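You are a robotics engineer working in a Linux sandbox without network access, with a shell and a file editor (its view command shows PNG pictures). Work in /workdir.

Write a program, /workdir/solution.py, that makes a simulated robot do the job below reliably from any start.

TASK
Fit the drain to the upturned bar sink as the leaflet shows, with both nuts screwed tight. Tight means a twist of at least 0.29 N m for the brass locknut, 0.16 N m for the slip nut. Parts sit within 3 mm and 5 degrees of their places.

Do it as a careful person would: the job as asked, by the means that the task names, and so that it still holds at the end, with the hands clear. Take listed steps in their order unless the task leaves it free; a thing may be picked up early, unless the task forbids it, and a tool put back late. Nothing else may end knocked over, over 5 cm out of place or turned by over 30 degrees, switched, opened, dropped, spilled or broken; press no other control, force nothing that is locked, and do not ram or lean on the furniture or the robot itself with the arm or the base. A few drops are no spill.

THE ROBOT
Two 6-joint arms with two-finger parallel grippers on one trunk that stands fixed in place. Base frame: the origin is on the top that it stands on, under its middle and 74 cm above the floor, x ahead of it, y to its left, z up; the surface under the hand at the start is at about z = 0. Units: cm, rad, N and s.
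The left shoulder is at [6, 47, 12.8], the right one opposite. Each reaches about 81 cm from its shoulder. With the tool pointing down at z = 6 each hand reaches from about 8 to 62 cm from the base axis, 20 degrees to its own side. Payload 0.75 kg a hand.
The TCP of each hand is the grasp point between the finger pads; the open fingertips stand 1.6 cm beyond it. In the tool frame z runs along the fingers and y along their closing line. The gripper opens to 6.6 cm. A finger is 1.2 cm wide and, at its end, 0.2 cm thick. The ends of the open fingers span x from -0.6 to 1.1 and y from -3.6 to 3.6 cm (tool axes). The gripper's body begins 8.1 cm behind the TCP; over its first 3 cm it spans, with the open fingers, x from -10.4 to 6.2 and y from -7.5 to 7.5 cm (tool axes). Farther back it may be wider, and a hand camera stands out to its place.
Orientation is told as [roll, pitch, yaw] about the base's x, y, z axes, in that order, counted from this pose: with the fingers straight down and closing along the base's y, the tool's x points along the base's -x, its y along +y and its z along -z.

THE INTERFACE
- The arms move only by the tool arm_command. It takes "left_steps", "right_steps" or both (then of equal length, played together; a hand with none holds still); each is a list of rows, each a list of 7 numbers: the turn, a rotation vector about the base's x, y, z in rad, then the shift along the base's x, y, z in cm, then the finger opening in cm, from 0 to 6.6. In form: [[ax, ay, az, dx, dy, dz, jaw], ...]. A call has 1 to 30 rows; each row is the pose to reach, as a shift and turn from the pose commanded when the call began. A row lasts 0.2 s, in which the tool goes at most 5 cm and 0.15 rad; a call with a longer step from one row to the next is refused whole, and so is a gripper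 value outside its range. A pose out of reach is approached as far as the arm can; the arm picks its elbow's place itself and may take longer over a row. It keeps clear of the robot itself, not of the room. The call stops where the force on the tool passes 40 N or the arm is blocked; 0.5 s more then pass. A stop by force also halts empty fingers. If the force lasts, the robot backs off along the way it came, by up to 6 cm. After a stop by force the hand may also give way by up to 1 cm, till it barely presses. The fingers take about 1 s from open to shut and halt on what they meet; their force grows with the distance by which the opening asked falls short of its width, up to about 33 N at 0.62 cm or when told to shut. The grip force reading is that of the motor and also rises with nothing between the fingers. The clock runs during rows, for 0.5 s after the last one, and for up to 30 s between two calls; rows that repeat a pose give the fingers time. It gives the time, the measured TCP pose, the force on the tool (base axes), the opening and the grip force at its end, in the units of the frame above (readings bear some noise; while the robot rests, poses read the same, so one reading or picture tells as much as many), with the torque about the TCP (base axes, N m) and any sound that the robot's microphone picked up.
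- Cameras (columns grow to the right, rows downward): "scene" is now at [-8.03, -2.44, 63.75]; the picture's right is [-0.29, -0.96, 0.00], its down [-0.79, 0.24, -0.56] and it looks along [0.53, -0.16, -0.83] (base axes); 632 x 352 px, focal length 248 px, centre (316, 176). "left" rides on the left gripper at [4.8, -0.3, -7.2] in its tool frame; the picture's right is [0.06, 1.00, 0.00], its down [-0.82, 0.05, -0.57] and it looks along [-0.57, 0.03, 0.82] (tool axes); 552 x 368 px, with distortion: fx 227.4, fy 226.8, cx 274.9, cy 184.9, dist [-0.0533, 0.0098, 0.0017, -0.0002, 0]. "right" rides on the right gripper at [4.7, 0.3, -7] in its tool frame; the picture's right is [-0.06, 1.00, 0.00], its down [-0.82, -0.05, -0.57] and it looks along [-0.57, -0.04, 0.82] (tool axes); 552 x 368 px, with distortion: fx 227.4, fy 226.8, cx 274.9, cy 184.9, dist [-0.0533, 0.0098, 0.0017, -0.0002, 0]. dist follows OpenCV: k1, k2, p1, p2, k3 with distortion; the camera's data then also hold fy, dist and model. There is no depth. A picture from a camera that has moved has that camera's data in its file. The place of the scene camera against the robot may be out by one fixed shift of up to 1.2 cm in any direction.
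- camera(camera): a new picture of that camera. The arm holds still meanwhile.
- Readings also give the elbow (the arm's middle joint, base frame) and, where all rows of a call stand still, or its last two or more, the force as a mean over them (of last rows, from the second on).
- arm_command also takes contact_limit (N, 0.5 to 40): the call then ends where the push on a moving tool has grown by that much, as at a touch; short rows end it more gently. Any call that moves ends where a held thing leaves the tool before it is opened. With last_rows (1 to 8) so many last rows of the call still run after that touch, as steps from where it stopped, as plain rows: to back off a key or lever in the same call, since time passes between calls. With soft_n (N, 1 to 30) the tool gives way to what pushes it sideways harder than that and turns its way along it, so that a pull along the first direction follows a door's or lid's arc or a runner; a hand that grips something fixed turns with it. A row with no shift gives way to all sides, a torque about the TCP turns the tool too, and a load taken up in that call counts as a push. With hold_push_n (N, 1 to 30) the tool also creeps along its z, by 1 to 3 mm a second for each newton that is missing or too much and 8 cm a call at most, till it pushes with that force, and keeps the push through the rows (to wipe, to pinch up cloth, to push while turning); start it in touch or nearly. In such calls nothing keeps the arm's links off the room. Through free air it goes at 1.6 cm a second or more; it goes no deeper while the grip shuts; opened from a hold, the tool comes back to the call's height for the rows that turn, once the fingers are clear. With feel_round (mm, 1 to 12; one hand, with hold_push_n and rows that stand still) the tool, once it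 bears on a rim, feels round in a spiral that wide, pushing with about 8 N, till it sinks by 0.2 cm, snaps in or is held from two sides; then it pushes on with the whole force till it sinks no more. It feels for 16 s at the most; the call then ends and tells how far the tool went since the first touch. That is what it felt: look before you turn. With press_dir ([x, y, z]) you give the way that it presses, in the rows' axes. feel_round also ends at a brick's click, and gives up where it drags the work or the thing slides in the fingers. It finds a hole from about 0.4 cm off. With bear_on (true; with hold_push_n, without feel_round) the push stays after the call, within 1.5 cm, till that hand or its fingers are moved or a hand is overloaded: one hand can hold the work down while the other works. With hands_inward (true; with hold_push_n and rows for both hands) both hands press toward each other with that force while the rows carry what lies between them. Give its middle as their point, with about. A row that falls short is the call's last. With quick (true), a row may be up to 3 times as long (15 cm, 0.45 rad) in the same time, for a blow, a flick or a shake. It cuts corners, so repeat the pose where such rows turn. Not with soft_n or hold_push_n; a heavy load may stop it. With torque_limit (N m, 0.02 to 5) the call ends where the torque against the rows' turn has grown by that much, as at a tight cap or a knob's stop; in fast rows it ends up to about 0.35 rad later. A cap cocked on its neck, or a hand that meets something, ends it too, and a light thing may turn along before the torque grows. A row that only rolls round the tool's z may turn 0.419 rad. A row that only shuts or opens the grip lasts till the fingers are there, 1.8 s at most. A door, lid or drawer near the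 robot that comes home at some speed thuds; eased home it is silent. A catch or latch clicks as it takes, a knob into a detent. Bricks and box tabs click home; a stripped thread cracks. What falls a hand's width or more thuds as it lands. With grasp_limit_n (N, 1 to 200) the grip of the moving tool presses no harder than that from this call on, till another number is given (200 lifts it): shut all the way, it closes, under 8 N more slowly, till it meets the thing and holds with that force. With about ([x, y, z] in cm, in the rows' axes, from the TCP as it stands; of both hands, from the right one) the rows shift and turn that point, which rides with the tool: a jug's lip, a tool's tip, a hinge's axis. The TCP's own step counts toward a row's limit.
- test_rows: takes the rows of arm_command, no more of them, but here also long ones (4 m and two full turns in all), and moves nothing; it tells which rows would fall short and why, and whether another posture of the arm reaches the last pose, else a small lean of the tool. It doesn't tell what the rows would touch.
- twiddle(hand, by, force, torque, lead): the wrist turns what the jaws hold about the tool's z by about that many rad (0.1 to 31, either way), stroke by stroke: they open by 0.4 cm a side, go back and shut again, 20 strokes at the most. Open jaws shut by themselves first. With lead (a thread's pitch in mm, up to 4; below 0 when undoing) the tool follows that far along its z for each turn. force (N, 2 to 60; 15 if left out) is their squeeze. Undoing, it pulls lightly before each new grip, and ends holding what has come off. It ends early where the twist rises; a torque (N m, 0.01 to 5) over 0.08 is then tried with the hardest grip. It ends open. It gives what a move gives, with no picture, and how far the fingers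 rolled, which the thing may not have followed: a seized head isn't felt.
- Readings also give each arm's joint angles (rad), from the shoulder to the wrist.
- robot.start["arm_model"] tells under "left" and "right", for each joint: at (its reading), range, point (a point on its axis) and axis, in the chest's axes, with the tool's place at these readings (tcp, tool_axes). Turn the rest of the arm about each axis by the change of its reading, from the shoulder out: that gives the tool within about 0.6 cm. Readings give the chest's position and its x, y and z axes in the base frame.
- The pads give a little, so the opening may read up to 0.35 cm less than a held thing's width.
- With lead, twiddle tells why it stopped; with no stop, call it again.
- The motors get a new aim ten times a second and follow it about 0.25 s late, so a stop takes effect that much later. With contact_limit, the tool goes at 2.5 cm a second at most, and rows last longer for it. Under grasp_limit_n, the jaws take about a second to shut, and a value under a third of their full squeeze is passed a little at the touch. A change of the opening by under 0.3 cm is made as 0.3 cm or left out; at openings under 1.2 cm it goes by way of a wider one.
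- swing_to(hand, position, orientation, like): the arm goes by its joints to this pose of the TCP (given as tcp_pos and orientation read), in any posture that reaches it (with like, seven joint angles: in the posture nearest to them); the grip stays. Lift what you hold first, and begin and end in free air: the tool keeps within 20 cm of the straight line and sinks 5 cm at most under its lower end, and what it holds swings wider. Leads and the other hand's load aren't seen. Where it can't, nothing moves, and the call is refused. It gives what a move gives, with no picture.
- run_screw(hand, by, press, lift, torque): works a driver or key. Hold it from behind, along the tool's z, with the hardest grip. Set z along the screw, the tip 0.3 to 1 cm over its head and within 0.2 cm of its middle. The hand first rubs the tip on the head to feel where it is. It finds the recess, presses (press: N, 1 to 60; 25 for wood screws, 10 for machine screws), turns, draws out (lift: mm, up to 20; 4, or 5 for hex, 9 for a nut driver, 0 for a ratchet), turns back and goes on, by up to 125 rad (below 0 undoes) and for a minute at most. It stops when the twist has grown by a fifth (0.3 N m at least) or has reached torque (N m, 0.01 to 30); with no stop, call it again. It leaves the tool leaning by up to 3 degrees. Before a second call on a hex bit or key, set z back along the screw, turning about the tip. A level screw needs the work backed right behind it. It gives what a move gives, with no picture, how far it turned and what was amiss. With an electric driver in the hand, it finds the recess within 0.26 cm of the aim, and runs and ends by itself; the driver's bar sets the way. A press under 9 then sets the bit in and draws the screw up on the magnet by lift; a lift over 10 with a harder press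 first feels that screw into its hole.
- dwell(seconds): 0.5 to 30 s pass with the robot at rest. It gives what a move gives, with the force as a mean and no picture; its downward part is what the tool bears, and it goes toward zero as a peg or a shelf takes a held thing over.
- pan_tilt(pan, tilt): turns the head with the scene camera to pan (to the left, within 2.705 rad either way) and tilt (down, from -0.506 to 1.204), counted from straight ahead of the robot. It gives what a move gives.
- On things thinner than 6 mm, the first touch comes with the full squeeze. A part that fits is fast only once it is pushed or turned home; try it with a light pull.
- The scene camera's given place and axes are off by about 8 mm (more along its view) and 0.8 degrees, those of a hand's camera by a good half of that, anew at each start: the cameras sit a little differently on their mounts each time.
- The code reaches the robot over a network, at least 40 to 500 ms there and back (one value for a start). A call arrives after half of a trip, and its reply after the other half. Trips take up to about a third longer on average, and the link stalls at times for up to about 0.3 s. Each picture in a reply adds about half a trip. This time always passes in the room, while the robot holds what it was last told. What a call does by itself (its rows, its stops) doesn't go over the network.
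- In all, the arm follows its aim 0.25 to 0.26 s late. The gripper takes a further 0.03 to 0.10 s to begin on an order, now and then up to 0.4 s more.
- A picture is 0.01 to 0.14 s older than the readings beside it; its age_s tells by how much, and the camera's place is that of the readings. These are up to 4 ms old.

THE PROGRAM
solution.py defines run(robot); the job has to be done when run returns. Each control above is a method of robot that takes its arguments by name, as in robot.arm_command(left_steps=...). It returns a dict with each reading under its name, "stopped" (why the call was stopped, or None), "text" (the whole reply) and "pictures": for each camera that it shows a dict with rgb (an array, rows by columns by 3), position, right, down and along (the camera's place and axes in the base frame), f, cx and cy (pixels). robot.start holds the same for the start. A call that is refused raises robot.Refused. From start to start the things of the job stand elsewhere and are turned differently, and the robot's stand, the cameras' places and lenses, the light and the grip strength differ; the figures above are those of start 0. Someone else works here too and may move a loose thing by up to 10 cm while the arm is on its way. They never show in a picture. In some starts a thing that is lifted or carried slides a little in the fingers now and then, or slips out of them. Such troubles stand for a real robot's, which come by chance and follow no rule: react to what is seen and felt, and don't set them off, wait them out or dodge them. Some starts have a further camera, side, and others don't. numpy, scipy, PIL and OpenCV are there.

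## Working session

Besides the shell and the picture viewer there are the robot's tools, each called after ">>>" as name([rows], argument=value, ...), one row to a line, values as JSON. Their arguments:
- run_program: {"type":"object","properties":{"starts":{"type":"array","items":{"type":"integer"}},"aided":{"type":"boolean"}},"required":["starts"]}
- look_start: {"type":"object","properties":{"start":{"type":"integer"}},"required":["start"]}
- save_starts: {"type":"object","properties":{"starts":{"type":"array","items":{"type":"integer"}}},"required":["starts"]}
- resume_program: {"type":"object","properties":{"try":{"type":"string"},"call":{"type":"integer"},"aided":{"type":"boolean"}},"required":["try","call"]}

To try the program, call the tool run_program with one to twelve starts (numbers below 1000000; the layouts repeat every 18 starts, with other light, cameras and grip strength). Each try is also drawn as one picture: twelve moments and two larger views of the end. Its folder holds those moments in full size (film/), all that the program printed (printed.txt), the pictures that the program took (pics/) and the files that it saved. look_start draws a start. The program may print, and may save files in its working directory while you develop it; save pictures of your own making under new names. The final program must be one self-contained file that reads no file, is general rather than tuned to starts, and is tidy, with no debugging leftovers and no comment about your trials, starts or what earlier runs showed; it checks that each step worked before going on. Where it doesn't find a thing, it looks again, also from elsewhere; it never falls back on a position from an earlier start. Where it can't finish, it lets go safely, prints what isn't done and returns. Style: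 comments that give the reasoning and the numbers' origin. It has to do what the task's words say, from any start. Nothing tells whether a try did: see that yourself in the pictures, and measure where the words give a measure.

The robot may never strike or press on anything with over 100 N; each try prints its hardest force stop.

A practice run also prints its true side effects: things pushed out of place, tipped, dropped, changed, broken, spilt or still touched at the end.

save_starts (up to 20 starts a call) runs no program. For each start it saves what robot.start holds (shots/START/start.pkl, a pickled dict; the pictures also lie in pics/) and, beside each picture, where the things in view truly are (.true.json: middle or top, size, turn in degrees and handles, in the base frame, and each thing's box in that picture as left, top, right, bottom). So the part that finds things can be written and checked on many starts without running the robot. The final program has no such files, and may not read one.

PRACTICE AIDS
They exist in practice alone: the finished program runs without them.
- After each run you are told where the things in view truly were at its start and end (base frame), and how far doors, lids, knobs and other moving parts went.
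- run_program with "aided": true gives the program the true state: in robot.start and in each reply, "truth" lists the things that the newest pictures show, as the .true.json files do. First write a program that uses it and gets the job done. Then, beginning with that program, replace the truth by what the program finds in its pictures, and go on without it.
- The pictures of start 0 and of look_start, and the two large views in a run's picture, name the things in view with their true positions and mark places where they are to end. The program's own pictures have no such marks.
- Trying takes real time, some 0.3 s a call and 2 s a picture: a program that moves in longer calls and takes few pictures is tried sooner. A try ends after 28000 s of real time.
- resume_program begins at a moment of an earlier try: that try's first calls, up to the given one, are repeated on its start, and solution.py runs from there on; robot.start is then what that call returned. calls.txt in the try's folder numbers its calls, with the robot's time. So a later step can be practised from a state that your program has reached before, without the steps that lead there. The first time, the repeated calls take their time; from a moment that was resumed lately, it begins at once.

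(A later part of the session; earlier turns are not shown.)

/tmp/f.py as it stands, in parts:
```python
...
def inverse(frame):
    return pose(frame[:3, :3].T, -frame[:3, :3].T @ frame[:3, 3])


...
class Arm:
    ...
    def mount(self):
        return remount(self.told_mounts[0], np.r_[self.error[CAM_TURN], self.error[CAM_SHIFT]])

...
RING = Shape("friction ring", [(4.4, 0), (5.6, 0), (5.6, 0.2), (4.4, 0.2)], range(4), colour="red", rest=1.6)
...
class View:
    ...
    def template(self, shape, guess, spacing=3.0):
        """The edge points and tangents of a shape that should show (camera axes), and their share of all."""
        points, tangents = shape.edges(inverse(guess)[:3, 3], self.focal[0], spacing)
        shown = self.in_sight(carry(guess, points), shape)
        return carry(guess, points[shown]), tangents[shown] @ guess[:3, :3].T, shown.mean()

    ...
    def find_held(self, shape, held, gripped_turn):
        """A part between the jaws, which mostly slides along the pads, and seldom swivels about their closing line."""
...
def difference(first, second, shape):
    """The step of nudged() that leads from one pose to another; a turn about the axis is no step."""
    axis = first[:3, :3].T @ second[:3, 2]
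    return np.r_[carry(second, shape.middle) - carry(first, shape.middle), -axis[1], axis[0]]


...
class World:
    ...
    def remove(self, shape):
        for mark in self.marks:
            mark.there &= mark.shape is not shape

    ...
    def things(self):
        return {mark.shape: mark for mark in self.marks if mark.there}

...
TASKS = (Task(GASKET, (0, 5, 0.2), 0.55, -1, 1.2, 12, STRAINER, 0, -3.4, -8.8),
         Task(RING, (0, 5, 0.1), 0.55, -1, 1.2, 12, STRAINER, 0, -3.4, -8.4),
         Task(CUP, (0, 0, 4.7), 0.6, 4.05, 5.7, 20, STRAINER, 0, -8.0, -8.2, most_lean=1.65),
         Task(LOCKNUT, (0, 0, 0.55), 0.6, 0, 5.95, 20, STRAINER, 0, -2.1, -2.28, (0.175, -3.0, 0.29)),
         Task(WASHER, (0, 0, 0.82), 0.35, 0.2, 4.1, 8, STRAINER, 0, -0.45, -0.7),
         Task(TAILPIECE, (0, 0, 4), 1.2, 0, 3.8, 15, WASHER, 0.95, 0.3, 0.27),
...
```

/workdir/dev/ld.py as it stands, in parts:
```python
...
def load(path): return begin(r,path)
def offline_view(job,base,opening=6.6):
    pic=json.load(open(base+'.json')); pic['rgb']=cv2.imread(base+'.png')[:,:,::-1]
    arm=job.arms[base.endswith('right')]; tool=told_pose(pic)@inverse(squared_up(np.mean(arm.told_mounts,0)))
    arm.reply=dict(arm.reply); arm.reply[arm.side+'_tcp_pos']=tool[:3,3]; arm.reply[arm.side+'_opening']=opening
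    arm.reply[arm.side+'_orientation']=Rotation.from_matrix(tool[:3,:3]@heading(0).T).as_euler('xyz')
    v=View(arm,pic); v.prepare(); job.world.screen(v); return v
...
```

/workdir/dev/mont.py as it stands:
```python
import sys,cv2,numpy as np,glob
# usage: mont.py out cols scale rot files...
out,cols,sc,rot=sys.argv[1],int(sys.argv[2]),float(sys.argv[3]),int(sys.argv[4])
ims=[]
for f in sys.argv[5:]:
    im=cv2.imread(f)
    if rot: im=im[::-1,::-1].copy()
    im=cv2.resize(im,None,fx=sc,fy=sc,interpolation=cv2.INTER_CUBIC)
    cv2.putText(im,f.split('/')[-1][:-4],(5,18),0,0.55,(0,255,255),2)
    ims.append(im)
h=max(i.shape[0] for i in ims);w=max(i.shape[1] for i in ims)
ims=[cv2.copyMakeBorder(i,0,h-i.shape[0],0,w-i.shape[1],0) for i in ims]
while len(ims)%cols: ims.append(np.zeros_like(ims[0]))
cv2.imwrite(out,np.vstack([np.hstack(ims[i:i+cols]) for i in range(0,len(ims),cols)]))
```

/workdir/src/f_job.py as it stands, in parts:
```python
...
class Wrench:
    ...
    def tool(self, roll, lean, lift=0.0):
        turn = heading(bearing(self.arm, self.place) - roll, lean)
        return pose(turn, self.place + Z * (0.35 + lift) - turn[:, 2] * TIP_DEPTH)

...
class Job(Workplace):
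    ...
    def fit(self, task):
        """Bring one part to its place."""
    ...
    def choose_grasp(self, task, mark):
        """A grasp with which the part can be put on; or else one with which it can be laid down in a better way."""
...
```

>>> run_program(starts=[136,138,139,140,141,142,143,144,145,146,147,148], aided=true)

```text
start 136: the program ran to its end; ended at 1053 s after 502 calls; force stops 0; side effects: none; picture: runs/028_start136/film.png
truly, at the start (base frame, cm): rubber gasket middle [27.0, 27.5, 1.8], turned -90.0 degrees; friction ring middle [42.0, 27.5, 1.7], turned -90.0 degrees; pressure cup middle [50.9, -22.2, 2.6], turned -128.0 degrees; sealing washer middle [14.6, -23.8, 0.8], turned -66.0 degrees; flanged tailpiece middle [41.9, -45.5, 4.0], turned 65.0 degrees; brass locknut middle [31.4, -31.8, 0.6], turned -157.0 degrees; slip nut middle [39.4, 40.6, 0.8], turned -61.0 degrees
truly, at the end (base frame, cm): friction ring middle [32.4, 0.1, 11.7], turned -89.0 degrees; pressure cup middle [32.4, 0.0, 14.4], turned -91.0 degrees; flanged tailpiece middle [32.5, -0.1, 24.2], turned 121.0 degrees; brass locknut middle [32.5, 0.0, 17.5], turned -152.0 degrees; slip nut middle [32.5, 0.0, 20.1], turned -88.0 degrees; drain leaflet middle [60.8, 26.2, 13.3], turned -94.0 degrees
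Going at it again: the pressure cup is not where it was.
The locknut is home; the wrist read 0.92 N m on it, where 0.29 N m is asked.
Going at it again: the slip nut slipped out of the fingers.
The slip nut is home; the wrist read 0.35 N m on it, where 0.16 N m is asked.
ALL DONE

start 138: the program ran to its end; ended at 717 s after 423 calls; force stops 0; side effects: none; picture: runs/028_start138/film.png
truly, at the start (base frame, cm): rubber gasket middle [22.0, 22.5, 1.8], turned -90.0 degrees; friction ring middle [37.0, 22.5, 1.7], turned -90.0 degrees; pressure cup middle [48.6, -11.5, 2.6], turned -62.0 degrees; sealing washer middle [29.2, -36.2, 0.8], turned -110.0 degrees; flanged tailpiece middle [37.6, -51.0, 4.0], turned 98.0 degrees; brass locknut middle [34.1, -26.9, 0.6], turned 131.0 degrees; slip nut middle [33.5, 41.7, 0.8], turned -94.0 degrees; drain leaflet middle [56.7, 22.4, 13.3], turned -91.0 degrees
truly, at the end (base frame, cm): rubber gasket middle [27.6, -5.0, 11.4], turned -111.0 degrees; friction ring middle [27.5, -5.0, 11.7], turned -120.0 degrees; pressure cup middle [27.5, -5.1, 14.4], turned -39.0 degrees; flanged tailpiece middle [27.5, -5.0, 24.2], turned 172.0 degrees; brass locknut middle [27.5, -5.0, 17.5], turned -141.0 degrees; slip nut middle [27.5, -5.0, 20.1], turned -123.0 degrees; drain leaflet middle [56.7, 22.4, 13.3], turned -91.0 degrees
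The locknut is home; the wrist read 0.68 N m on it, where 0.29 N m is asked.
The slip nut is home; the wrist read 0.36 N m on it, where 0.16 N m is asked.
ALL DONE

start 139: the program ran to its end; ended at 789 s after 459 calls; force stops 0; side effects: none; picture: runs/028_start139/film.png
truly, at the start (base frame, cm): rubber gasket middle [17.0, 32.5, 1.8], turned -90.0 degrees; friction ring middle [32.0, 32.5, 1.7], turned -90.0 degrees; pressure cup middle [30.2, -32.4, 2.6], turned -158.0 degrees; sealing washer middle [18.2, -23.0, 0.8], turned -99.0 degrees; flanged tailpiece middle [36.1, -14.4, 4.0], turned -117.0 degrees; brass locknut middle [6.5, -31.3, 0.6], turned -107.0 degrees; slip nut middle [19.9, 50.4, 0.8], turned -9.0 degrees; drain leaflet middle [50.1, 31.8, 13.3], turned -91.0 degrees
truly, at the end (base frame, cm): rubber gasket middle [22.5, 5.0, 11.4], turned -148.0 degrees; friction ring middle [22.6, 5.0, 11.7], turned -166.0 degrees; pressure cup middle [22.5, 5.0, 14.4], turned -118.0 degrees; flanged tailpiece middle [22.4, 5.0, 24.3], turned -104.0 degrees; brass locknut middle [22.5, 5.0, 17.5], turned 112.0 degrees; slip nut middle [22.5, 5.0, 20.1], turned 153.0 degrees; drain leaflet middle [50.1, 31.8, 13.3], turned -91.0 degrees
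Going at it again: the pressure cup slipped out of the fingers.
The locknut is home; the wrist read 0.93 N m on it, where 0.29 N m is asked.
The slip nut is home; the wrist read 0.92 N m on it, where 0.16 N m is asked.
ALL DONE

start 140: the program ran to its end; ended at 826 s after 474 calls; force stops 0; side effects: none; picture: runs/028_start140/film.png
truly, at the start (base frame, cm): rubber gasket middle [22.0, 27.5, 1.8], turned -90.0 degrees; friction ring middle [37.0, 27.5, 1.7], turned -90.0 degrees; pressure cup middle [45.9, -23.2, 2.6], turned 176.0 degrees; sealing washer middle [1.6, -23.5, 0.8], turned -14.0 degrees; flanged tailpiece middle [32.0, -42.4, 4.0], turned 81.0 degrees; brass locknut middle [23.7, -24.7, 0.6], turned 92.0 degrees; slip nut middle [26.2, 46.9, 0.8], turned -48.0 degrees; drain leaflet middle [54.9, 33.7, 13.3], turned -88.0 degrees
truly, at the end (base frame, cm): rubber gasket middle [27.5, 0.0, 11.4], turned 172.0 degrees; friction ring middle [27.3, 0.0, 11.7], turned -132.0 degrees; pressure cup middle [27.5, 0.0, 14.4], turned -150.0 degrees; flanged tailpiece middle [27.5, -0.1, 24.3], turned 123.0 degrees; brass locknut middle [27.5, 0.0, 17.5], turned 94.0 degrees; slip nut middle [27.5, 0.0, 20.1], turned -39.0 degrees; drain leaflet middle [54.9, 33.7, 13.3], turned -88.0 degrees
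Going at it again: the pressure cup is not where it was.
The locknut is home; the wrist read 0.68 N m on it, where 0.29 N m is asked.
The slip nut is home; the wrist read 0.46 N m on it, where 0.16 N m is asked.
ALL DONE

start 141: the program ran to its end; ended at 769 s after 446 calls; force stops 0; side effects: none; picture: runs/028_start141/film.png
truly, at the start (base frame, cm): rubber gasket middle [27.0, 32.5, 1.8], turned -90.0 degrees; friction ring middle [42.0, 32.5, 1.7], turned -90.0 degrees; pressure cup middle [50.7, -20.1, 2.6], turned -32.0 degrees; sealing washer middle [54.1, -31.9, 0.8], turned -22.0 degrees; flanged tailpiece middle [29.8, -17.6, 4.0], turned 155.0 degrees; brass locknut middle [33.5, -33.1, 0.6], turned 175.0 degrees; slip nut middle [32.3, 50.1, 0.8], turned -117.0 degrees; drain leaflet middle [59.3, 21.2, 13.3], turned -91.0 degrees
truly, at the end (base frame, cm): rubber gasket middle [32.5, 5.1, 11.4], turned -130.0 degrees; friction ring middle [32.5, 5.0, 11.7], turned -149.0 degrees; pressure cup middle [32.5, 4.9, 14.4], turned 0.0 degrees; sealing washer middle [32.5, 5.0, 20.1], turned 19.0 degrees; flanged tailpiece middle [32.5, 5.0, 24.2], turned 147.0 degrees; brass locknut middle [32.5, 5.0, 17.5], turned 164.0 degrees; slip nut middle [32.5, 5.0, 20.1], turned -169.0 degrees; drain leaflet middle [59.3, 21.2, 13.3], turned -91.0 degrees
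The locknut is home; the wrist read 0.76 N m on it, where 0.29 N m is asked.
The slip nut is home; the wrist read 0.35 N m on it, where 0.16 N m is asked.
ALL DONE

start 142: the program ran to its end; ended at 1014 s after 553 calls; force stops 0; side effects: none; picture: runs/028_start142/film.png
truly, at the start (base frame, cm): rubber gasket middle [27.0, 27.5, 1.8], turned -90.0 degrees; friction ring middle [42.0, 27.5, 1.7], turned -90.0 degrees; pressure cup middle [54.0, -4.3, 2.6], turned -156.0 degrees; sealing washer middle [48.0, -26.3, 0.8], turned 101.0 degrees; flanged tailpiece middle [57.3, -20.0, 4.0], turned 80.0 degrees; brass locknut middle [11.7, -23.8, 0.6], turned -34.0 degrees; slip nut middle [27.6, 49.6, 0.8], turned -68.0 degrees; drain leaflet middle [60.6, 35.5, 13.3], turned -93.0 degrees
truly, at the end (base frame, cm): rubber gasket middle [32.6, 0.0, 11.4], turned -101.0 degrees; friction ring middle [32.5, 0.0, 11.7], turned -119.0 degrees; pressure cup middle [32.5, -0.1, 14.4], turned -126.0 degrees; sealing washer middle [32.5, 0.0, 20.1], turned 143.0 degrees; flanged tailpiece middle [32.5, 0.0, 24.3], turned 120.0 degrees; brass locknut middle [32.5, 0.0, 17.5], turned -146.0 degrees; slip nut middle [32.5, 0.0, 20.1], turned 160.0 degrees; drain leaflet middle [60.6, 35.5, 13.3], turned -93.0 degrees
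Going at it again: the fingers did not get down to the pressure cup.
The locknut is home; the wrist read 0.72 N m on it, where 0.29 N m is asked.
Going at it again: the fingers did not get astride the slip nut.
The slip nut is home; the wrist read 0.36 N m on it, where 0.16 N m is asked.
ALL DONE

start 143: the program ran to its end; ended at 769 s after 404 calls; force stops 0; side effects: none; picture: runs/028_start143/film.png
truly, at the start (base frame, cm): rubber gasket middle [22.0, 22.5, 1.8], turned -90.0 degrees; friction ring middle [37.0, 22.5, 1.7], turned -90.0 degrees; pressure cup middle [37.4, -30.6, 2.6], turned -21.0 degrees; sealing washer middle [8.6, -34.1, 0.8], turned 171.0 degrees; flanged tailpiece middle [41.4, -50.3, 4.0], turned -39.0 degrees; brass locknut middle [22.4, -44.3, 0.6], turned -73.0 degrees; slip nut middle [30.6, 34.1, 0.8], turned -114.0 degrees; drain leaflet middle [55.7, 18.3, 13.3], turned -90.0 degrees
truly, at the end (base frame, cm): rubber gasket middle [27.4, -5.0, 11.4], turned 149.0 degrees; friction ring middle [27.5, -5.0, 11.7], turned -118.0 degrees; pressure cup middle [27.4, -5.1, 14.4], turned 13.0 degrees; flanged tailpiece middle [27.5, -5.0, 24.2], turned 24.0 degrees; brass locknut middle [27.5, -5.0, 17.5], turned -41.0 degrees; slip nut middle [27.5, -5.0, 20.1], turned -129.0 degrees; drain leaflet middle [55.7, 18.3, 13.3], turned -90.0 degrees
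The locknut is home; the wrist read 0.68 N m on it, where 0.29 N m is asked.
The slip nut is home; the wrist read 0.34 N m on it, where 0.16 N m is asked.
ALL DONE

start 144: the program ran to its end; ended at 752 s after 442 calls; force stops 0; side effects: none; picture: runs/028_start144/film.png
truly, at the start (base frame, cm): rubber gasket middle [27.0, 22.5, 1.8], turned -90.0 degrees; friction ring middle [42.0, 22.5, 1.7], turned -90.0 degrees; pressure cup middle [43.6, -35.3, 2.6], turned -83.0 degrees; sealing washer middle [17.9, -35.7, 0.8], turned 71.0 degrees; flanged tailpiece middle [38.9, -48.8, 4.0], turned 68.0 degrees; brass locknut middle [30.1, -33.8, 0.6], turned -110.0 degrees; slip nut middle [34.8, 33.9, 0.8], turned -61.0 degrees
truly, at the end (base frame, cm): rubber gasket middle [32.6, -5.1, 11.4], turned -103.0 degrees; friction ring middle [32.5, -5.0, 11.7], turned -102.0 degrees; pressure cup middle [32.5, -5.1, 14.4], turned -44.0 degrees; flanged tailpiece middle [32.5, -5.0, 24.3], turned 125.0 degrees; brass locknut middle [32.5, -5.0, 17.5], turned -105.0 degrees; slip nut middle [32.5, -5.0, 20.1], turned -160.0 degrees; drain leaflet middle [61.9, 24.9, 13.3], turned -93.0 degrees
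The locknut is home; the wrist read 0.82 N m on it, where 0.29 N m is asked.
Going at it again: the sealing washer is not where it was.
The slip nut is home; the wrist read 0.34 N m on it, where 0.16 N m is asked.
ALL DONE

start 145: the program ran to its end; ended at 988 s after 599 calls; force stops 0; side effects: none; picture: runs/028_start145/film.png
truly, at the start (base frame, cm): rubber gasket middle [17.0, 27.5, 1.8], turned -90.0 degrees; friction ring middle [32.0, 27.5, 1.7], turned -90.0 degrees; pressure cup middle [40.9, -19.6, 2.6], turned -43.0 degrees; sealing washer middle [11.9, -22.0, 0.8], turned -1.0 degrees; flanged tailpiece middle [45.2, -35.7, 4.0], turned 119.0 degrees; brass locknut middle [23.3, -27.5, 0.6], turned 9.0 degrees; slip nut middle [24.4, 45.3, 0.8], turned 133.0 degrees; drain leaflet middle [50.3, 24.1, 13.3], turned -94.0 degrees
truly, at the end (base frame, cm): rubber gasket middle [22.5, 0.1, 11.4], turned -177.0 degrees; friction ring middle [22.5, -0.1, 11.7], turned -167.0 degrees; pressure cup middle [22.4, -0.1, 14.4], turned -9.0 degrees; flanged tailpiece middle [22.5, 0.0, 24.2], turned 171.0 degrees; brass locknut middle [22.5, 0.0, 17.5], turned 2.0 degrees; slip nut middle [22.5, 0.0, 20.1], turned 152.0 degrees; drain leaflet middle [50.3, 24.1, 13.3], turned -94.0 degrees
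Going at it again: the friction ring would not slide on.
Going at it again: the friction ring would not slide on.
Going at it again: the friction ring would not slide on.
Going at it again: the friction ring would not slide on.
Going at it again: the friction ring would not slide on.
Going at it again: the friction ring would not slide on.
The locknut is home; the wrist read 0.77 N m on it, where 0.29 N m is asked.
The slip nut is home; the wrist read 0.34 N m on it, where 0.16 N m is asked.
ALL DONE

start 146: the program ran to its end; ended at 845 s after 411 calls; force stops 0; side effects: none; picture: runs/028_start146/film.png
truly, at the start (base frame, cm): rubber gasket middle [17.0, 27.5, 1.8], turned -90.0 degrees; friction ring middle [32.0, 27.5, 1.7], turned -90.0 degrees; pressure cup middle [19.7, -35.9, 2.6], turned 156.0 degrees; sealing washer middle [30.6, -17.2, 0.8], turned -106.0 degrees; flanged tailpiece middle [43.8, -7.3, 4.0], turned 40.0 degrees; brass locknut middle [17.1, -22.8, 0.6], turned 73.0 degrees; slip nut middle [23.7, 40.3, 0.8], turned -77.0 degrees; drain leaflet middle [50.8, 22.9, 13.3], turned -91.0 degrees
truly, at the end (base frame, cm): rubber gasket middle [22.4, -0.1, 11.4], turned -172.0 degrees; friction ring middle [22.5, 0.1, 11.7], turned -164.0 degrees; pressure cup middle [22.4, 0.1, 14.4], turned 67.0 degrees; flanged tailpiece middle [22.5, -0.1, 24.2], turned -1.0 degrees; brass locknut middle [22.5, 0.0, 17.5], turned -162.0 degrees; slip nut middle [22.5, 0.0, 20.1], turned -52.0 degrees; drain leaflet middle [50.8, 22.9, 13.3], turned -91.0 degrees
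The locknut is home; the wrist read 0.74 N m on it, where 0.29 N m is asked.
The slip nut is home; the wrist read 0.57 N m on it, where 0.16 N m is asked.
ALL DONE

start 147: the program ran to its end; ended at 736 s after 440 calls; force stops 0; side effects: none; picture: runs/028_start147/film.png
truly, at the start (base frame, cm): rubber gasket middle [27.0, 37.5, 1.8], turned -90.0 degrees; friction ring middle [42.0, 37.5, 1.7], turned -90.0 degrees; pressure cup middle [47.4, -21.0, 2.6], turned -122.0 degrees; sealing washer middle [17.7, -14.8, 0.8], turned -131.0 degrees; flanged tailpiece middle [34.1, -16.8, 4.0], turned 153.0 degrees; brass locknut middle [18.7, -24.9, 0.6], turned -167.0 degrees; slip nut middle [26.7, 54.3, 0.8], turned 70.0 degrees; drain leaflet middle [60.5, 35.9, 13.3], turned -86.0 degrees
truly, at the end (base frame, cm): rubber gasket middle [32.5, 10.1, 11.4], turned -151.0 degrees; friction ring middle [32.6, 10.0, 11.7], turned -147.0 degrees; pressure cup middle [32.4, 10.0, 14.4], turned -117.0 degrees; sealing washer middle [32.5, 10.0, 20.1], turned -100.0 degrees; flanged tailpiece middle [32.5, 10.1, 24.2], turned 139.0 degrees; brass locknut middle [32.5, 10.0, 17.5], turned 97.0 degrees; slip nut middle [32.5, 10.0, 20.1], turned -6.0 degrees; drain leaflet middle [60.5, 35.9, 13.3], turned -86.0 degrees
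The locknut is home; the wrist read 0.80 N m on it, where 0.29 N m is asked.
The slip nut is home; the wrist read 1.60 N m on it, where 0.16 N m is asked.
ALL DONE

start 148: the program ran to its end; ended at 771 s after 454 calls; force stops 0; side effects: none; picture: runs/028_start148/film.png
truly, at the start (base frame, cm): rubber gasket middle [22.0, 32.5, 1.8], turned -90.0 degrees; friction ring middle [37.0, 32.5, 1.7], turned -90.0 degrees; pressure cup middle [45.0, -19.8, 2.6], turned -42.0 degrees; sealing washer middle [21.5, -28.5, 0.8], turned -119.0 degrees; flanged tailpiece middle [32.5, -28.6, 4.0], turned -166.0 degrees; brass locknut middle [4.1, -10.0, 0.6], turned -54.0 degrees; slip nut middle [27.3, 49.8, 0.8], turned 137.0 degrees; drain leaflet middle [55.9, 39.7, 13.3], turned -90.0 degrees
truly, at the end (base frame, cm): rubber gasket middle [27.5, 5.1, 11.4], turned -153.0 degrees; friction ring middle [27.6, 4.9, 11.7], turned -157.0 degrees; pressure cup middle [27.5, 5.0, 14.4], turned -14.0 degrees; sealing washer middle [27.5, 5.1, 20.1], turned -142.0 degrees; flanged tailpiece middle [27.6, 5.0, 24.3], turned -139.0 degrees; brass locknut middle [27.5, 5.0, 17.5], turned -90.0 degrees; slip nut middle [27.5, 5.0, 20.1], turned 64.0 degrees; drain leaflet middle [55.9, 39.7, 13.3], turned -90.0 degrees
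The locknut is home; the wrist read 0.62 N m on it, where 0.29 N m is asked.
Going at it again: the fingers did not get down to the tailpiece.
Going at it again: the tailpiece is not where it was.
The slip nut is home; the wrist read 0.59 N m on it, where 0.16 N m is asked.
ALL DONE
```

```bash
cd /workdir && python3 dev/final.py && awk '/plan friction ring/{p=1} p{print} /CHECKPOINT 2/{exit}' runs/028_start145/log.txt | cut -c1-170 | head -n 150
```

```text
unused ['run']
undefined []
lines 1984 long []
  [c98 535s] plan friction ring [31.938 27.502  1.624] left 0.1 -0.0 2.6 0.0
  [c108 570s] grip friction ring [ 0.007  0.019 -0.085] [-0.022  0.129 -0.235] 1.12 14.9
      truth c109 friction ring [31.3, 27.7, 5.9] 0
  [c110 577s] held [ 0.274 -0.005 -0.37  -0.012 -0.007] 0.68
      truth c111 friction ring [22.8, -0.1, 21.8] 0
  [c112 595s] held [ 0.035  0.014  0.033 -0.001 -0.001] 0.837
  [c112 595s] axis [22.455  0.026 19.989] True
      truth c114 friction ring [22.4, -0.1, 20.8] 0
  [c117 610s] over [-0.023 -0.045  0.198]
  [c118 611s] held [ 0.025 -0.003 -0.026  0.004  0.005] 0.837
      truth c119 friction ring [22.5, 0.1, 19.8] 0
  [c120 617s] down -0.2 [ 0.058 -0.093  0.037] [ 0.1  0.8 -2.3]
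      truth c121 friction ring [22.4, 0.0, 18.9] 1
  [c121 620s] down -1.0 [-0.107  0.049 -0.162] [ 2.7 -4.8  1.8]
  [c122 623s] down -1.8 [-0.114 -0.03   0.117] [ 0.9 -2.1  1.2]
      truth c123 friction ring [22.5, -0.1, 17.8] 1
  [c124 627s] down -2.6 [-0.04   0.022  0.128] [ 0.3 -0.4  0.6]
      truth c125 friction ring [22.5, -0.1, 16.8] 0
  [c125 630s] down -3.4 [-0.016 -0.005  0.088] [ 0.2 -0.8  1.4]
  [c126 632s] held [ 0.105 -0.06   0.311 -0.008  0.105] 0.595
  [c126 632s] let go? -3.4 [-0.101  0.057 -0.227] 0.105
      truth c127 friction ring [22.6, -0.1, 16.5] 6
      truth c129 friction ring [22.6, -0.2, 17.3] 7
  [c131 645s] held [-0.112  0.05  -0.199  0.024 -0.106] 0.841
  [c131 645s] let go? -3.4 [0.184 0.045 0.21 ] 0.111
      truth c132 friction ring [22.4, 0.2, 16.8] 1
  [c136 659s] held [ 0.09  -0.047  0.468  0.011  0.11 ] 0.644
  [c136 659s] let go? -3.4 [-0.04   0.004 -0.46 ] 0.108
      truth c137 friction ring [22.4, 0.0, 17.2] 7
      truth c139 friction ring [22.6, 0.2, 22.6] 7
  [c139 673s] MISHAP the friction ring would not slide on
  [c141 683s] held [-0.108  0.052 -0.544 -0.03  -0.116] 0.857
  [c141 683s] axis [22.458  0.019 19.99 ] True
      truth c142 friction ring [22.4, 0.1, 22.3] 0
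      truth c143 friction ring [22.5, 0.0, 20.1] 1
      truth c144 friction ring [22.5, -0.1, 21.2] 1
      truth c146 friction ring [22.4, -0.1, 20.4] 0
  [c149 708s] over [ 0.063 -0.074  0.225]
  [c150 710s] held [-0.001  0.005  0.002 -0.     0.001] 0.837
  [c151 713s] down -0.2 [0.034 0.019 0.042] [ 2.7 -4.9  1.7]
      truth c152 friction ring [22.5, 0.0, 19.0] 0
  [c152 716s] down -1.0 [-0.001 -0.018 -0.068] [ 2.3 -5.4  1.3]
  [c153 719s] down -1.8 [-0.028 -0.007  0.112] [ 2.3 -4.3  1.1]
      truth c154 friction ring [22.4, -0.1, 17.7] 0
  [c154 722s] down -2.6 [-0.044 -0.065  0.121] [ 1.9 -4.2  1.9]
      truth c155 friction ring [22.4, 0.0, 16.5] 0
  [c155 726s] down -3.4 [-0.058 -0.042 -0.209] [ 2.1 -3.8  0.9]
  [c156 728s] held [ 0.123 -0.062  0.546  0.036  0.115] 0.609
  [c156 728s] let go? -3.4 [-0.141  0.03  -0.751] 0.123
      truth c157 friction ring [22.5, -0.1, 17.2] 7
  [c159 736s] held [-0.152  0.061 -0.41  -0.023 -0.116] 0.812
  [c159 736s] let go? -3.4 [ 0.073 -0.079  0.376] 0.116
      truth c160 friction ring [22.7, 0.1, 22.3] 0
  [c160 743s] MISHAP the friction ring would not slide on
  [c162 753s] held [-0.019 -0.004  0.022 -0.001 -0.015] 0.81
  [c162 753s] axis [22.459  0.021 19.991] True
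      truth c164 friction ring [22.6, 0.1, 20.6] 1
  [c170 779s] over [ 0.064 -0.17   0.149]
  [c171 781s] held [ 0.073  0.003 -0.181 -0.006  0.02 ] 0.816
  [c174 792s] over [-0.051  0.031  0.026]
  [c175 794s] held [-0.003  0.003  0.002 -0.     0.001] 0.857
      truth c176 friction ring [22.6, -0.1, 19.8] 0
  [c176 799s] down -0.2 [ 0.028 -0.049 -0.089] [ 2.  -6.   1.8]
      truth c177 friction ring [22.6, 0.0, 19.0] 0
  [c177 802s] down -1.0 [ 0.021  0.083 -0.018] [ 1.9 -6.4  1.5]
  [c178 807s] down -1.8 [0.044 0.045 0.172] [ 1.8 -4.6  1.4]
      truth c179 friction ring [22.5, -0.1, 17.4] 0
  [c179 811s] down -2.6 [-0.07  -0.073 -0.049] [ 2.  -4.7  1.1]
      truth c180 friction ring [22.6, -0.1, 16.5] 0
  [c180 816s] down -3.4 [-0.006 -0.06  -0.149] [ 2.1 -5.   0.4]
  [c181 821s] held [-0.08   0.044  0.792  0.132 -0.004] 0.705
  [c181 821s] let go? -3.4 [ 0.105 -0.197 -0.923] 0.131
      truth c182 friction ring [22.6, 0.0, 17.5] 7
  [c183 836s] held [-0.017 -0.03  -1.023 -0.154 -0.118] 0.762
  [c183 836s] let go? -3.4 [0.087 0.014 1.085] 0.193
      truth c184 friction ring [22.6, 0.1, 21.9] 6
  [c184 845s] MISHAP the friction ring would not slide on
  [c186 859s] held [ 0.073 -0.014  0.264  0.019  0.118] 0.796
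  [c186 859s] axis [22.456  0.023 19.992] True
      truth c187 friction ring [22.6, 0.2, 22.2] 0
      truth c188 friction ring [22.4, 0.0, 20.9] 0
  [c191 878s] over [-0.04   0.041 -0.172]
  [c192 880s] held [ 0.002 -0.004  0.002  0.    -0.001] 0.776
      truth c193 friction ring [22.4, 0.0, 20.0] 0
  [c193 884s] down -0.2 [-0.042 -0.058  0.037] [ 0.9 -5.2  1.1]
      truth c195 friction ring [22.5, 0.2, 19.1] 0
  [c195 891s] down -1.0 [ 0.072  0.044 -0.031] [ 2.8 -4.1  1.6]
      truth c196 friction ring [22.5, 0.1, 18.3] 0
  [c196 894s] down -1.8 [ 0.066 -0.014  0.039] [ 2.3 -3.8  1.3]
  [c197 897s] down -2.6 [-0.01  -0.013  0.198] [ 2.2 -2.8  2. ]
      truth c198 friction ring [22.5, 0.1, 16.4] 0
  [c199 902s] down -3.4 [-0.025 -0.     0.019] [-2.2  4.7 -1.2]
  [c200 904s] held [ 0.061 -0.063  0.364 -0.009  0.088] 0.689
  [c200 904s] let go? -3.4 [-0.08  -0.027 -0.361] 0.086
      truth c201 friction ring [22.6, 0.2, 17.1] 5
  [c205 917s] held [-0.06   0.063 -0.36   0.009 -0.088] 0.844
  [c205 917s] let go? -3.4 [-0.108 -0.066  0.444] 0.085
      truth c206 friction ring [22.5, 0.2, 22.1] 0
  [c206 924s] MISHAP the friction ring would not slide on
  [c208 931s] held [-0.007 -0.001  0.005 -0.001 -0.006] 0.857
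  [c208 931s] axis [22.458  0.022 19.996] True
      truth c210 friction ring [22.6, 0.0, 20.9] 0
  [c212 943s] over [-0.016  0.005  0.117]
  [c213 945s] held [ 0.003  0.002 -0.005  0.001  0.006] 0.939
      truth c214 friction ring [22.3, -0.3, 20.1] 0
  [c215 950s] down -0.2 [ 0.061  0.047 -0.146] [ 2.8 -5.6  2.1]
      truth c216 friction ring [22.5, -0.1, 19.1] 0
  [c216 952s] down -1.0 [0.094 0.009 0.024] [ 2.8 -5.9  1.3]
      truth c217 friction ring [22.5, -0.1, 18.3] 0
  [c217 955s] down -1.8 [0.058 0.041 0.045] [ 3.3 -5.2  1.2]
      truth c218 friction ring [22.4, -0.1, 17.5] 0
  [c218 958s] down -2.6 [-0.027  0.064 -0.005] [ 2.4 -5.3  0.5]
      truth c220 friction ring [22.3, -0.1, 16.3] 0
  [c222 969s] down -3.4 [ 0.107  0.066 -0.055] [ 0.   0.  -1.5]
  [c223 971s] held [ 0.137 -0.061  0.49   0.028  0.118] 0.643
  [c223 971s] let go? -3.4 [ 0.026  0.13  -0.555] 0.123
      truth c224 friction ring [22.5, -0.2, 17.3] 7
  [c225 975s] held [-0.165  0.064 -0.348 -0.015 -0.119] 0.792
  [c225 975s] let go? -3.4 [ 0.072 -0.137  0.473] 0.121
      truth c226 friction ring [22.5, 0.0, 22.1] 1
  [c226 980s] MISHAP the friction ring would not slide on
  [c228 988s] held [ 0.056 -0.004 -0.162 -0.007  0.007] 0.796
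  [c228 988s] axis [22.457  0.018 19.997] True
      truth c230 friction ring [22.7, 0.0, 20.7] 0
  [c233 1001s] over [-0.006 -0.043  0.009]
  [c234 1003s] held [-0.002  0.003  0.    -0.     0.   ] 0.837
      truth c235 friction ring [22.6, -0.1, 19.9] 0
  [c235 1006s] down -0.2 [-0.018 -0.062 -0.012] [ 2.8 -5.4  1.6]
  [c236 1008s] down -1.0 [-0.034 -0.06   0.078] [ 2.9 -5.6  2.1]
      truth c237 friction ring [22.6, 0.0, 18.3] 0
  [c237 1011s] down -1.8 [-0.03   0.003  0.058] [ 2.7 -5.2  1.1]
      truth c238 friction ring [22.6, 0.0, 17.4] 0
  [c238 1014s] down -2.6 [ 0.005 -0.025 -0.122] [ 2.8 -4.8  1.7]
  [c239 1016s] down -3.4 [-0.001  0.037 -0.061] [ 2.3 -5.3  0.9]
  [c240 1018s] held [-0.141 -0.005  0.578  0.059 -0.055] 0.641
  [c240 1018s] let go? -3.4 [ 0.071 -0.158 -0.623] 0.079
      truth c241 friction ring [22.5, 0.1, 17.2] 4
  [c243 1026s] held [ 0.028  0.019 -0.283 -0.046  0.047] 0.66
  [c243 1026s] let go? -3.4 [-0.04   0.063  0.343] 0.07
      truth c244 friction ring [22.6, 0.2, 22.4] 1
  [c244 1032s] MISHAP the friction ring would not slide on
  [c246 1037s] held [ 0.096 -0.012 -0.272 -0.016  0.004] 0.878
  [c246 1037s] axis [22.458  0.019 20.   ] True
      truth c248 friction ring [22.5, 0.1, 20.7] 0
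  [c248 1043s] over [0.029 0.024 0.034]
  [c249 1044s] held [-0.004  0.     0.004 -0.001 -0.   ] 0.857
  [c250 1047s] down -0.2 [-0.075 -0.048  0.067] [ 3.5 -5.4  1.3]
      truth c251 friction ring [22.4, 0.1, 19.1] 0
  [c251 1050s] down -1.0 [-0.02   0.035 -0.042] [ 2.6 -6.   1.6]
  [c252 1052s] down -1.8 [ 0.013 -0.033  0.167] [ 2.1 -5.5  1.9]
```

```bash
cd /workdir && for s in 142 148; do echo "=== $s"; grep -n -B9 -A7 MISHAP runs/028_start$s/log.txt | cut -c1-190; done
```

```text
=== 142
64-      truth c122 friction ring [32.5, -0.1, 16.6] 0
65-  [c122 602s] held [ 0.009 -0.003 -0.013  0.001 -0.011] 0.782
66-  [c122 602s] let go? -3.4 [-0.016 -0.005 -0.109] 0.013
67-      truth c123 friction ring [32.5, 0.0, 11.7] 0
68-  [c126 614s] seat friction ring (array([0.003, 0.064, 0.098]), np.float64(0.013609442993951233), np.float64(0.9701492537313433), True)
69-  [c126 614s] CHECKPOINT 2
70-  [c126 616s] cost 0.617
71-  [c126 616s] plan pressure cup [53.544 -4.362 -0.019] right 0.4 1.396 6.6 0.0
72-  [c142 656s] miss [0.001 0.049 0.473]
73:  [c143 658s] MISHAP the fingers did not get down to the pressure cup
74-  [c143 660s] cost 0.872
75-  [c143 660s] plan pressure cup [53.571 -4.348 -0.02 ] right 0.3 0.524 6.6 0.0
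76-  [c146 670s] aim right [-1.322  2.589 -1.901 -0.647  2.488  2.775] [  4.125  17.178 -15.078   2.311   5.563   4.397] [ 1.344  4.505 -7.31   0.355  2.977  0.247]
77-  [c162 704s] grip pressure cup [0.042 0.005 0.067] [ 0.052 -0.015  0.057] 5.59 19.6
78-      truth c163 pressure cup [53.7, -4.5, 6.8] 0
79-  [c164 710s] held [ 0.045  0.007  0.018  0.003 -0.006] 0.967
80-      truth c165 pressure cup [39.5, -4.2, 25.6] 0
--
294-  [c456 1784s] down 0.1 [ 0.04  -0.025 -0.153] [-0.9  0.7 -1. ]
295-  [c457 1786s] held [ 0.082 -0.002 -0.02   0.002  0.007] 0.885
296-  [c457 1786s] let go? 0.1 [-0.009  0.052 -0.175] 0.009
297-  [c461 1798s] seat slip nut (array([ 0.023,  0.012, -0.047]), np.float64(0.006351725398800414), np.float64(0.8673469387755102), True)
298-  [c461 1798s] CHECKPOINT 7
299-  [c461 1798s] screw left 0.15 0.306
300-  [c465 1812s] in [ 0.015 -0.018  0.029]
301-  [c466 1815s] in [-0.056 -0.031 -0.027]
302-  [c470 1821s] in [ 0.097 -0.032 -0.848]
303:  [c473 1828s] MISHAP the fingers did not get astride the slip nut
304-  [c473 1828s] screw left 0.15 0.305
305-  [c476 1836s] in [-0.009 -0.004  0.04 ]
306-  [c480 1843s] in [-0.006 -0.071  0.634]
307-  [c484 1849s] in [ 0.065 -0.141  0.157]
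308-  [c485 1851s] turn -1.0 lag -0.01 [-0.03  0.02 -0.09] [-3.1  5.6 -1.6] [0.031 0.284 0.437] 6.6
309-  [c486 1852s] nut [ 0.001 -0.025 -0.107] 0.009 0.903
310-  [c488 1865s] turn 1.0 lag 0.006 [-0.08 -0.1   0.11] [-1.7  4.9 -4.1] [0.062 0.287 0.244] 5.24
=== 148
204-  [c309 1171s] let go? -0.103 [-0.068 -0.03  -0.073] 0.005
205-  [c313 1178s] seat sealing washer (array([0.027, 0.022, 0.006]), np.float64(0.00542045299475571), np.float64(0.9101796407185628), True)
206-  [c313 1178s] CHECKPOINT 5
207-  [c313 1180s] cost 0.518
208-  [c313 1180s] plan tailpiece [ 32.333 -28.448   0.018] right 0.4 0.873 5.2 0.0
209-      truth c316 flanged tailpiece [32.0, -35.1, 4.0] 0
210-      truth c318 flanged tailpiece [32.3, -34.9, 4.2] 5
211-  [c324 1208s] miss [0.588 0.212 0.66 ]
212-      truth c325 flanged tailpiece [31.0, -35.9, 4.0] 0
213:  [c325 1211s] MISHAP the fingers did not get down to the tailpiece
214-  [c325 1212s] cost 0.519
215-  [c325 1212s] plan tailpiece [ 32.332 -28.46    0.016] right 0.4 0.349 5.2 0.0
216-  [c328 1220s] aim right [ 3.158  2.535 -3.481 -3.015  1.145  3.923] [ 3.491  5.171 -7.494  5.578  3.04   0.594] [ 0.632 -0.011  4.75   2.65  -1.59   5.367]
217-  [c330 1227s] ends [None]
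218-  [c330 1231s] spot tailpiece [(0.68, array([ 30.8, -35.7,   3.9]), 0.01), (0.53, array([ 70.3, -29.9,   1.5]), 1.55), (0.45, array([ 70. , -32.3,   1.6]), 1.55), (0.33, array([ 70.1, -3
219-  [c332 1251s] spot tailpiece [(0.64, array([ 30.8, -35.7,   3.9]), 0.0), (0.55, array([ 30.8, -35.7,   3.9]), 0.0), (0.28, array([ 30.9, -35.7,   3.4]), 3.1), (0.27, array([ 30.9, -35.7
220-  [c332 1257s] identify [(0.78, 0.0, array([ 30.8, -35.7,   3.9]), True), (0.8, 0.0, array([ 30.8, -35.7,   3.9]), True), (0.39, 3.07, array([ 31.6, -35.6,   2.8]), np.False_), (0.41, 3.
221:  [c332 1257s] MISHAP the tailpiece is not where it was
222-  [c332 1257s] cost 0.52
223-  [c332 1257s] plan tailpiece [ 30.804 -35.742  -0.001] right 0.4 0.698 5.2 0.0
224-  [c338 1314s] grip tailpiece [-0.091  0.009 -0.1  ] [-0.102  0.011 -0.109] 3.71 15.2
225-      truth c339 flanged tailpiece [30.9, -35.9, 12.7] 0
226-  [c340 1323s] held [-0.101  0.023  0.021  0.002 -0.004] 0.724
227-      truth c341 flanged tailpiece [23.5, 6.9, 26.4] 1
228-  [c342 1346s] held [ 0.004 -0.001  0.     0.001  0.   ] 0.731
```

```bash
cd /workdir && sed -n 311,326p runs/028_start148/calls.txt; ls runs/028_start148/pics | grep png | awk -F_ '$1>325 && $1<380' | tr '\n' ' '; ls runs/028_start145/dbg_1[12]*; python3 dev/mont.py tmp/ring145.png 2 0.7 0 runs/028_start145/dbg_118.jpg runs/028_start145/dbg_126.jpg runs/028_start145/dbg_131.jpg runs/028_start145/dbg_181.jpg
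```

```text
311 516.2 s arm_command
312 517.4 s arm_command
313 517.5 s camera
314 524.0 s arm_command
315 524.1 s camera
316 526.6 s arm_command
317 527.6 s arm_command
318 530.6 s arm_command
319 531.9 s arm_command
320 533.1 s arm_command
321 534.3 s arm_command
322 535.6 s arm_command
323 536.8 s arm_command
324 538.0 s arm_command
325 540.7 s arm_command
326 543.5 s arm_command
334_right.png 336_right.png 345_right.png 348_right.png 352_right.png 354_right.png 370_right.png 373_right.png 375_right.png runs/028_start145/dbg_110.jpg
runs/028_start145/dbg_112.jpg
runs/028_start145/dbg_118.jpg
runs/028_start145/dbg_126.jpg
```

View /workdir/tmp/ring145.png

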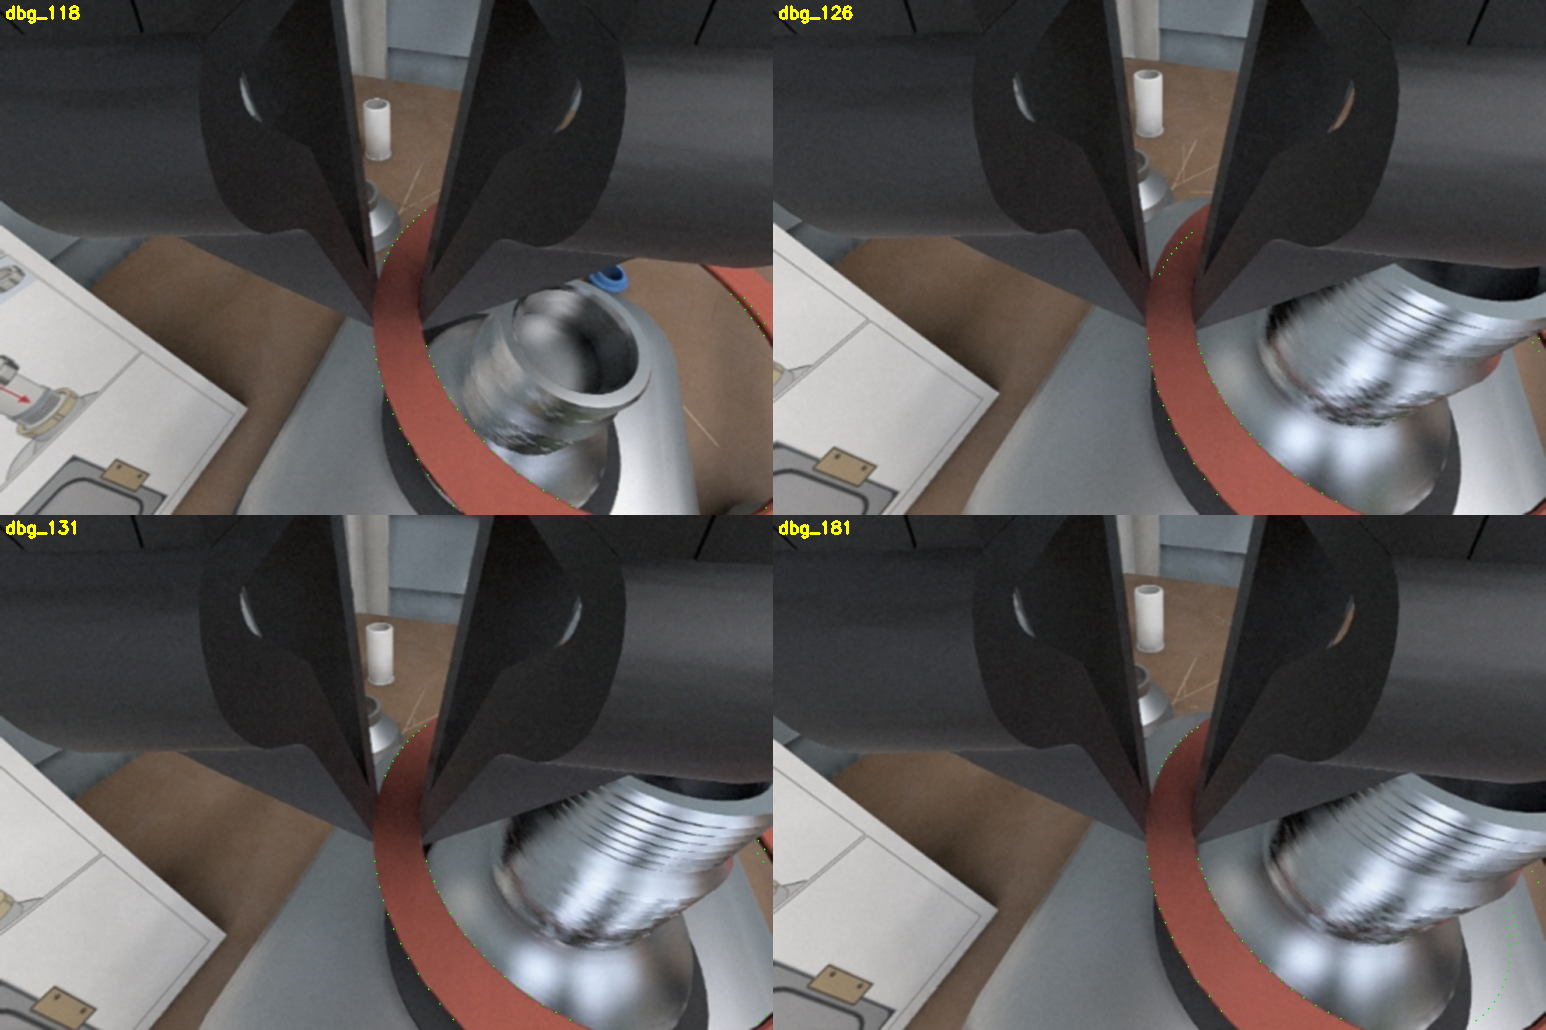

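```bash
cd /workdir && cat dev/ld.py; cat dev/t53.py; ls dev; ls runs/028_start145/pics | grep png | awk -F_ '$1>110 && $1<300' | tr '\n' ' '; cat runs/028_start145/pics/$(ls runs/028_start145/pics | grep json | awk -F_ '$1>130' | head -n 1)
```

```text
import os; os.environ['OFFLINE']='1'
import pickle,sys,time,glob,json
for f in sorted(glob.glob('/workdir/src/[a-f]_*.py'))+['/workdir/dev/hooks.py']: exec(compile(open(f).read(),f,'exec'))
class Rb: pass
r=Rb(); r.start=pickle.load(open('/workdir/shots/0/start.pkl','rb')); r.Refused=Exception
def load(path): return begin(r,path)
def offline_view(job,base,opening=6.6):
    pic=json.load(open(base+'.json')); pic['rgb']=cv2.imread(base+'.png')[:,:,::-1]
    arm=job.arms[base.endswith('right')]; tool=told_pose(pic)@inverse(squared_up(np.mean(arm.told_mounts,0)))
    arm.reply=dict(arm.reply); arm.reply[arm.side+'_tcp_pos']=tool[:3,3]; arm.reply[arm.side+'_opening']=opening
    arm.reply[arm.side+'_orientation']=Rotation.from_matrix(tool[:3,:3]@heading(0).T).as_euler('xyz')
    v=View(arm,pic); v.prepare(); job.world.screen(v); return v
def pics(run,first=0): return [f[:-4] for f in sorted(glob.glob(f'/workdir/runs/{run}/pics/*.png')) if int(f.split('/')[-1][:3])>=first and 'scene' not in f]
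__name__='m'
exec(open('/workdir/dev/t44.py').read())
rows=pickle.load(open('tmp/ident.pkl','rb'))
def hard(row):
    name,run,c,_,b,t,sp=row
    if not sp: return False
    if b is None: return t is not None and np.linalg.norm(sp[0][1]-t[0])<4
    return b[1]>0.3 or t is None or np.linalg.norm(b[2]-t[0])>2 or 20<t[1]<160 or name in('locknut','tailpiece') and c%2
rows=[r_ for r_ in rows if hard(r_)]; print(len(rows))
for row in rows[int(sys.argv[1])::2]:
    name,run,c,_,b,t,sp=row; job,v,sh=case(row); t0=time.time()
    ok=job.identify(v,sh,sp[0][1],0.48); m=job.world.things.get(sh)
    print(run[-3:],c,name,'true',t and (t[0],t[1]),'| old',b and (b[2],round(np.degrees(b[1]))),'| new',m and (carry(m.frame,Z*sh.top/2).round(1),round(np.degrees(tilt(m.frame)))),'%.0fs'%(time.time()-t0),flush=True)
__pycache__
ba.py
ba2.py
base0.py
e1.py
e2.py
e3.py
e4.py
e5.py
e6.py
e7.py
ed.py
final.py
geo.py
hooks.py
lathe.py
ld.py
mk.sh
mont.py
off.py
r1.py
r2.py
r3.py
r4.py
r5.py
r6.py
sfm.py
solution_027.py
t1.py
t10.py
t11.py
t12.py
t13.py
t14.py
t15.py
t16.py
t17.py
t18.py
t19.py
t2.py
t20.py
t21.py
t22.py
t23.py
t24.py
t25.py
t26.py
t27.py
t28.py
t29.py
t3.py
t30.py
t31.py
t32.py
t33.py
t34.py
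t35.py
t36.py
t37.py
t38.py
t39.py
t4.py
t40.py
t41.py
t42.py
t43.py
t44.py
t45.py
t46.py
t47.py
t48.py
t49.py
t5.py
t50.py
t51.py
t52.py
t53.py
t54.py
t6.py
t60.py
t7.py
t8.py
t9.py
116_left.png 120_left.png 123_left.png 134_left.png 136_left.png 143_left.png 152_left.png 157_left.png 162_left.png 168_left.png 178_left.png 184_left.png 187_left.png 191_left.png 200_left.png 205_left.png 211_left.png 213_left.png 217_left.png 223_left.png 232_left.png 237_left.png 240_left.png 246_left.png 256_left.png 258_left.png 262_left.png 268_left.png 274_left.png 278_left.png 281_left.png 284_left.png 290_left.png 292_left.png 297_left.png {"position": [26.26, 32.16, 13.46], "right": [-0.0939, 0.9956, -0.0095], "down": [0.758, 0.0777, 0.6476], "along": [0.6454, 0.0536, -0.762], "f": 227.4, "cx": 274.9, "cy": 184.9, "fy": 226.8, "dist": [-0.0533, 0.0098, 0.0017, -0.0002, 0], "model": "radial", "age_s": 0.047}
```

```bash
cd /workdir && cat > dev/t61.py <<'EOF'
__name__='m'
exec(open('/workdir/dev/ld.py').read())
job=load('028_start145/ck_1.pkl')
task=TASKS[1]; mark=job.world.things[RING]
arm,held,yaw,opening=job.choose_grasp(task,mark)
job.world.remove(RING)
g=held[:3,:3]
for n in (120,123,134,136,143):
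    v=offline_view(job,f'/workdir/runs/028_start145/pics/{n}_left',1.12)
    v.blockers.append((RING,inverse(arm.mount)@held))
    pts,_,share=v.template(RING,inverse(arm.mount)@held)
    s=v.find_held(RING,held,g)
    print(n,'height',(arm.tool@held)[2,3].round(2),'template',len(pts),round(share,3),'fit unchanged',(lambda f:f and round(f.quality,2))(v.fit(RING,inverse(arm.mount)@held,0.015,inverse(arm.mount)[:3,:3]*[.5,.06,.5])),'found',s and (difference(held,arm.mount@s.frame,RING),round(s.quality,2),round(s.share,2)))
    if s and n<143: held=arm.mount@s.frame
EOF
OMP_NUM_THREADS=1 python3 dev/t61.py; echo; grep -h "held not seen" runs/02[138]_start*/log.txt | wc -l; grep -h "] held \[" runs/02[138]_start*/log.txt | wc -l
```

```text
  [c98 3s] cost 1.249
120 height 22.55 template 77 0.291 fit unchanged 0.31 found None
123 height 6.08 template 77 0.291 fit unchanged 0.25 found None
134 height 5.47 template 77 0.291 fit unchanged 0.44 found (array([ 0.283, -0.003, -0.376, -0.011, -0.006]), np.float64(0.68), np.float64(0.19))
136 height 21.69 template 49 0.183 fit unchanged 0.84 found (array([0.06 , 0.011, 0.011, 0.003, 0.002]), np.float64(0.84), np.float64(0.18))
143 height 20.84 template 49 0.183 fit unchanged 0.84 found (array([-0.001,  0.001,  0.001, -0.001,  0.001]), np.float64(0.84), np.float64(0.18))

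5
982
```

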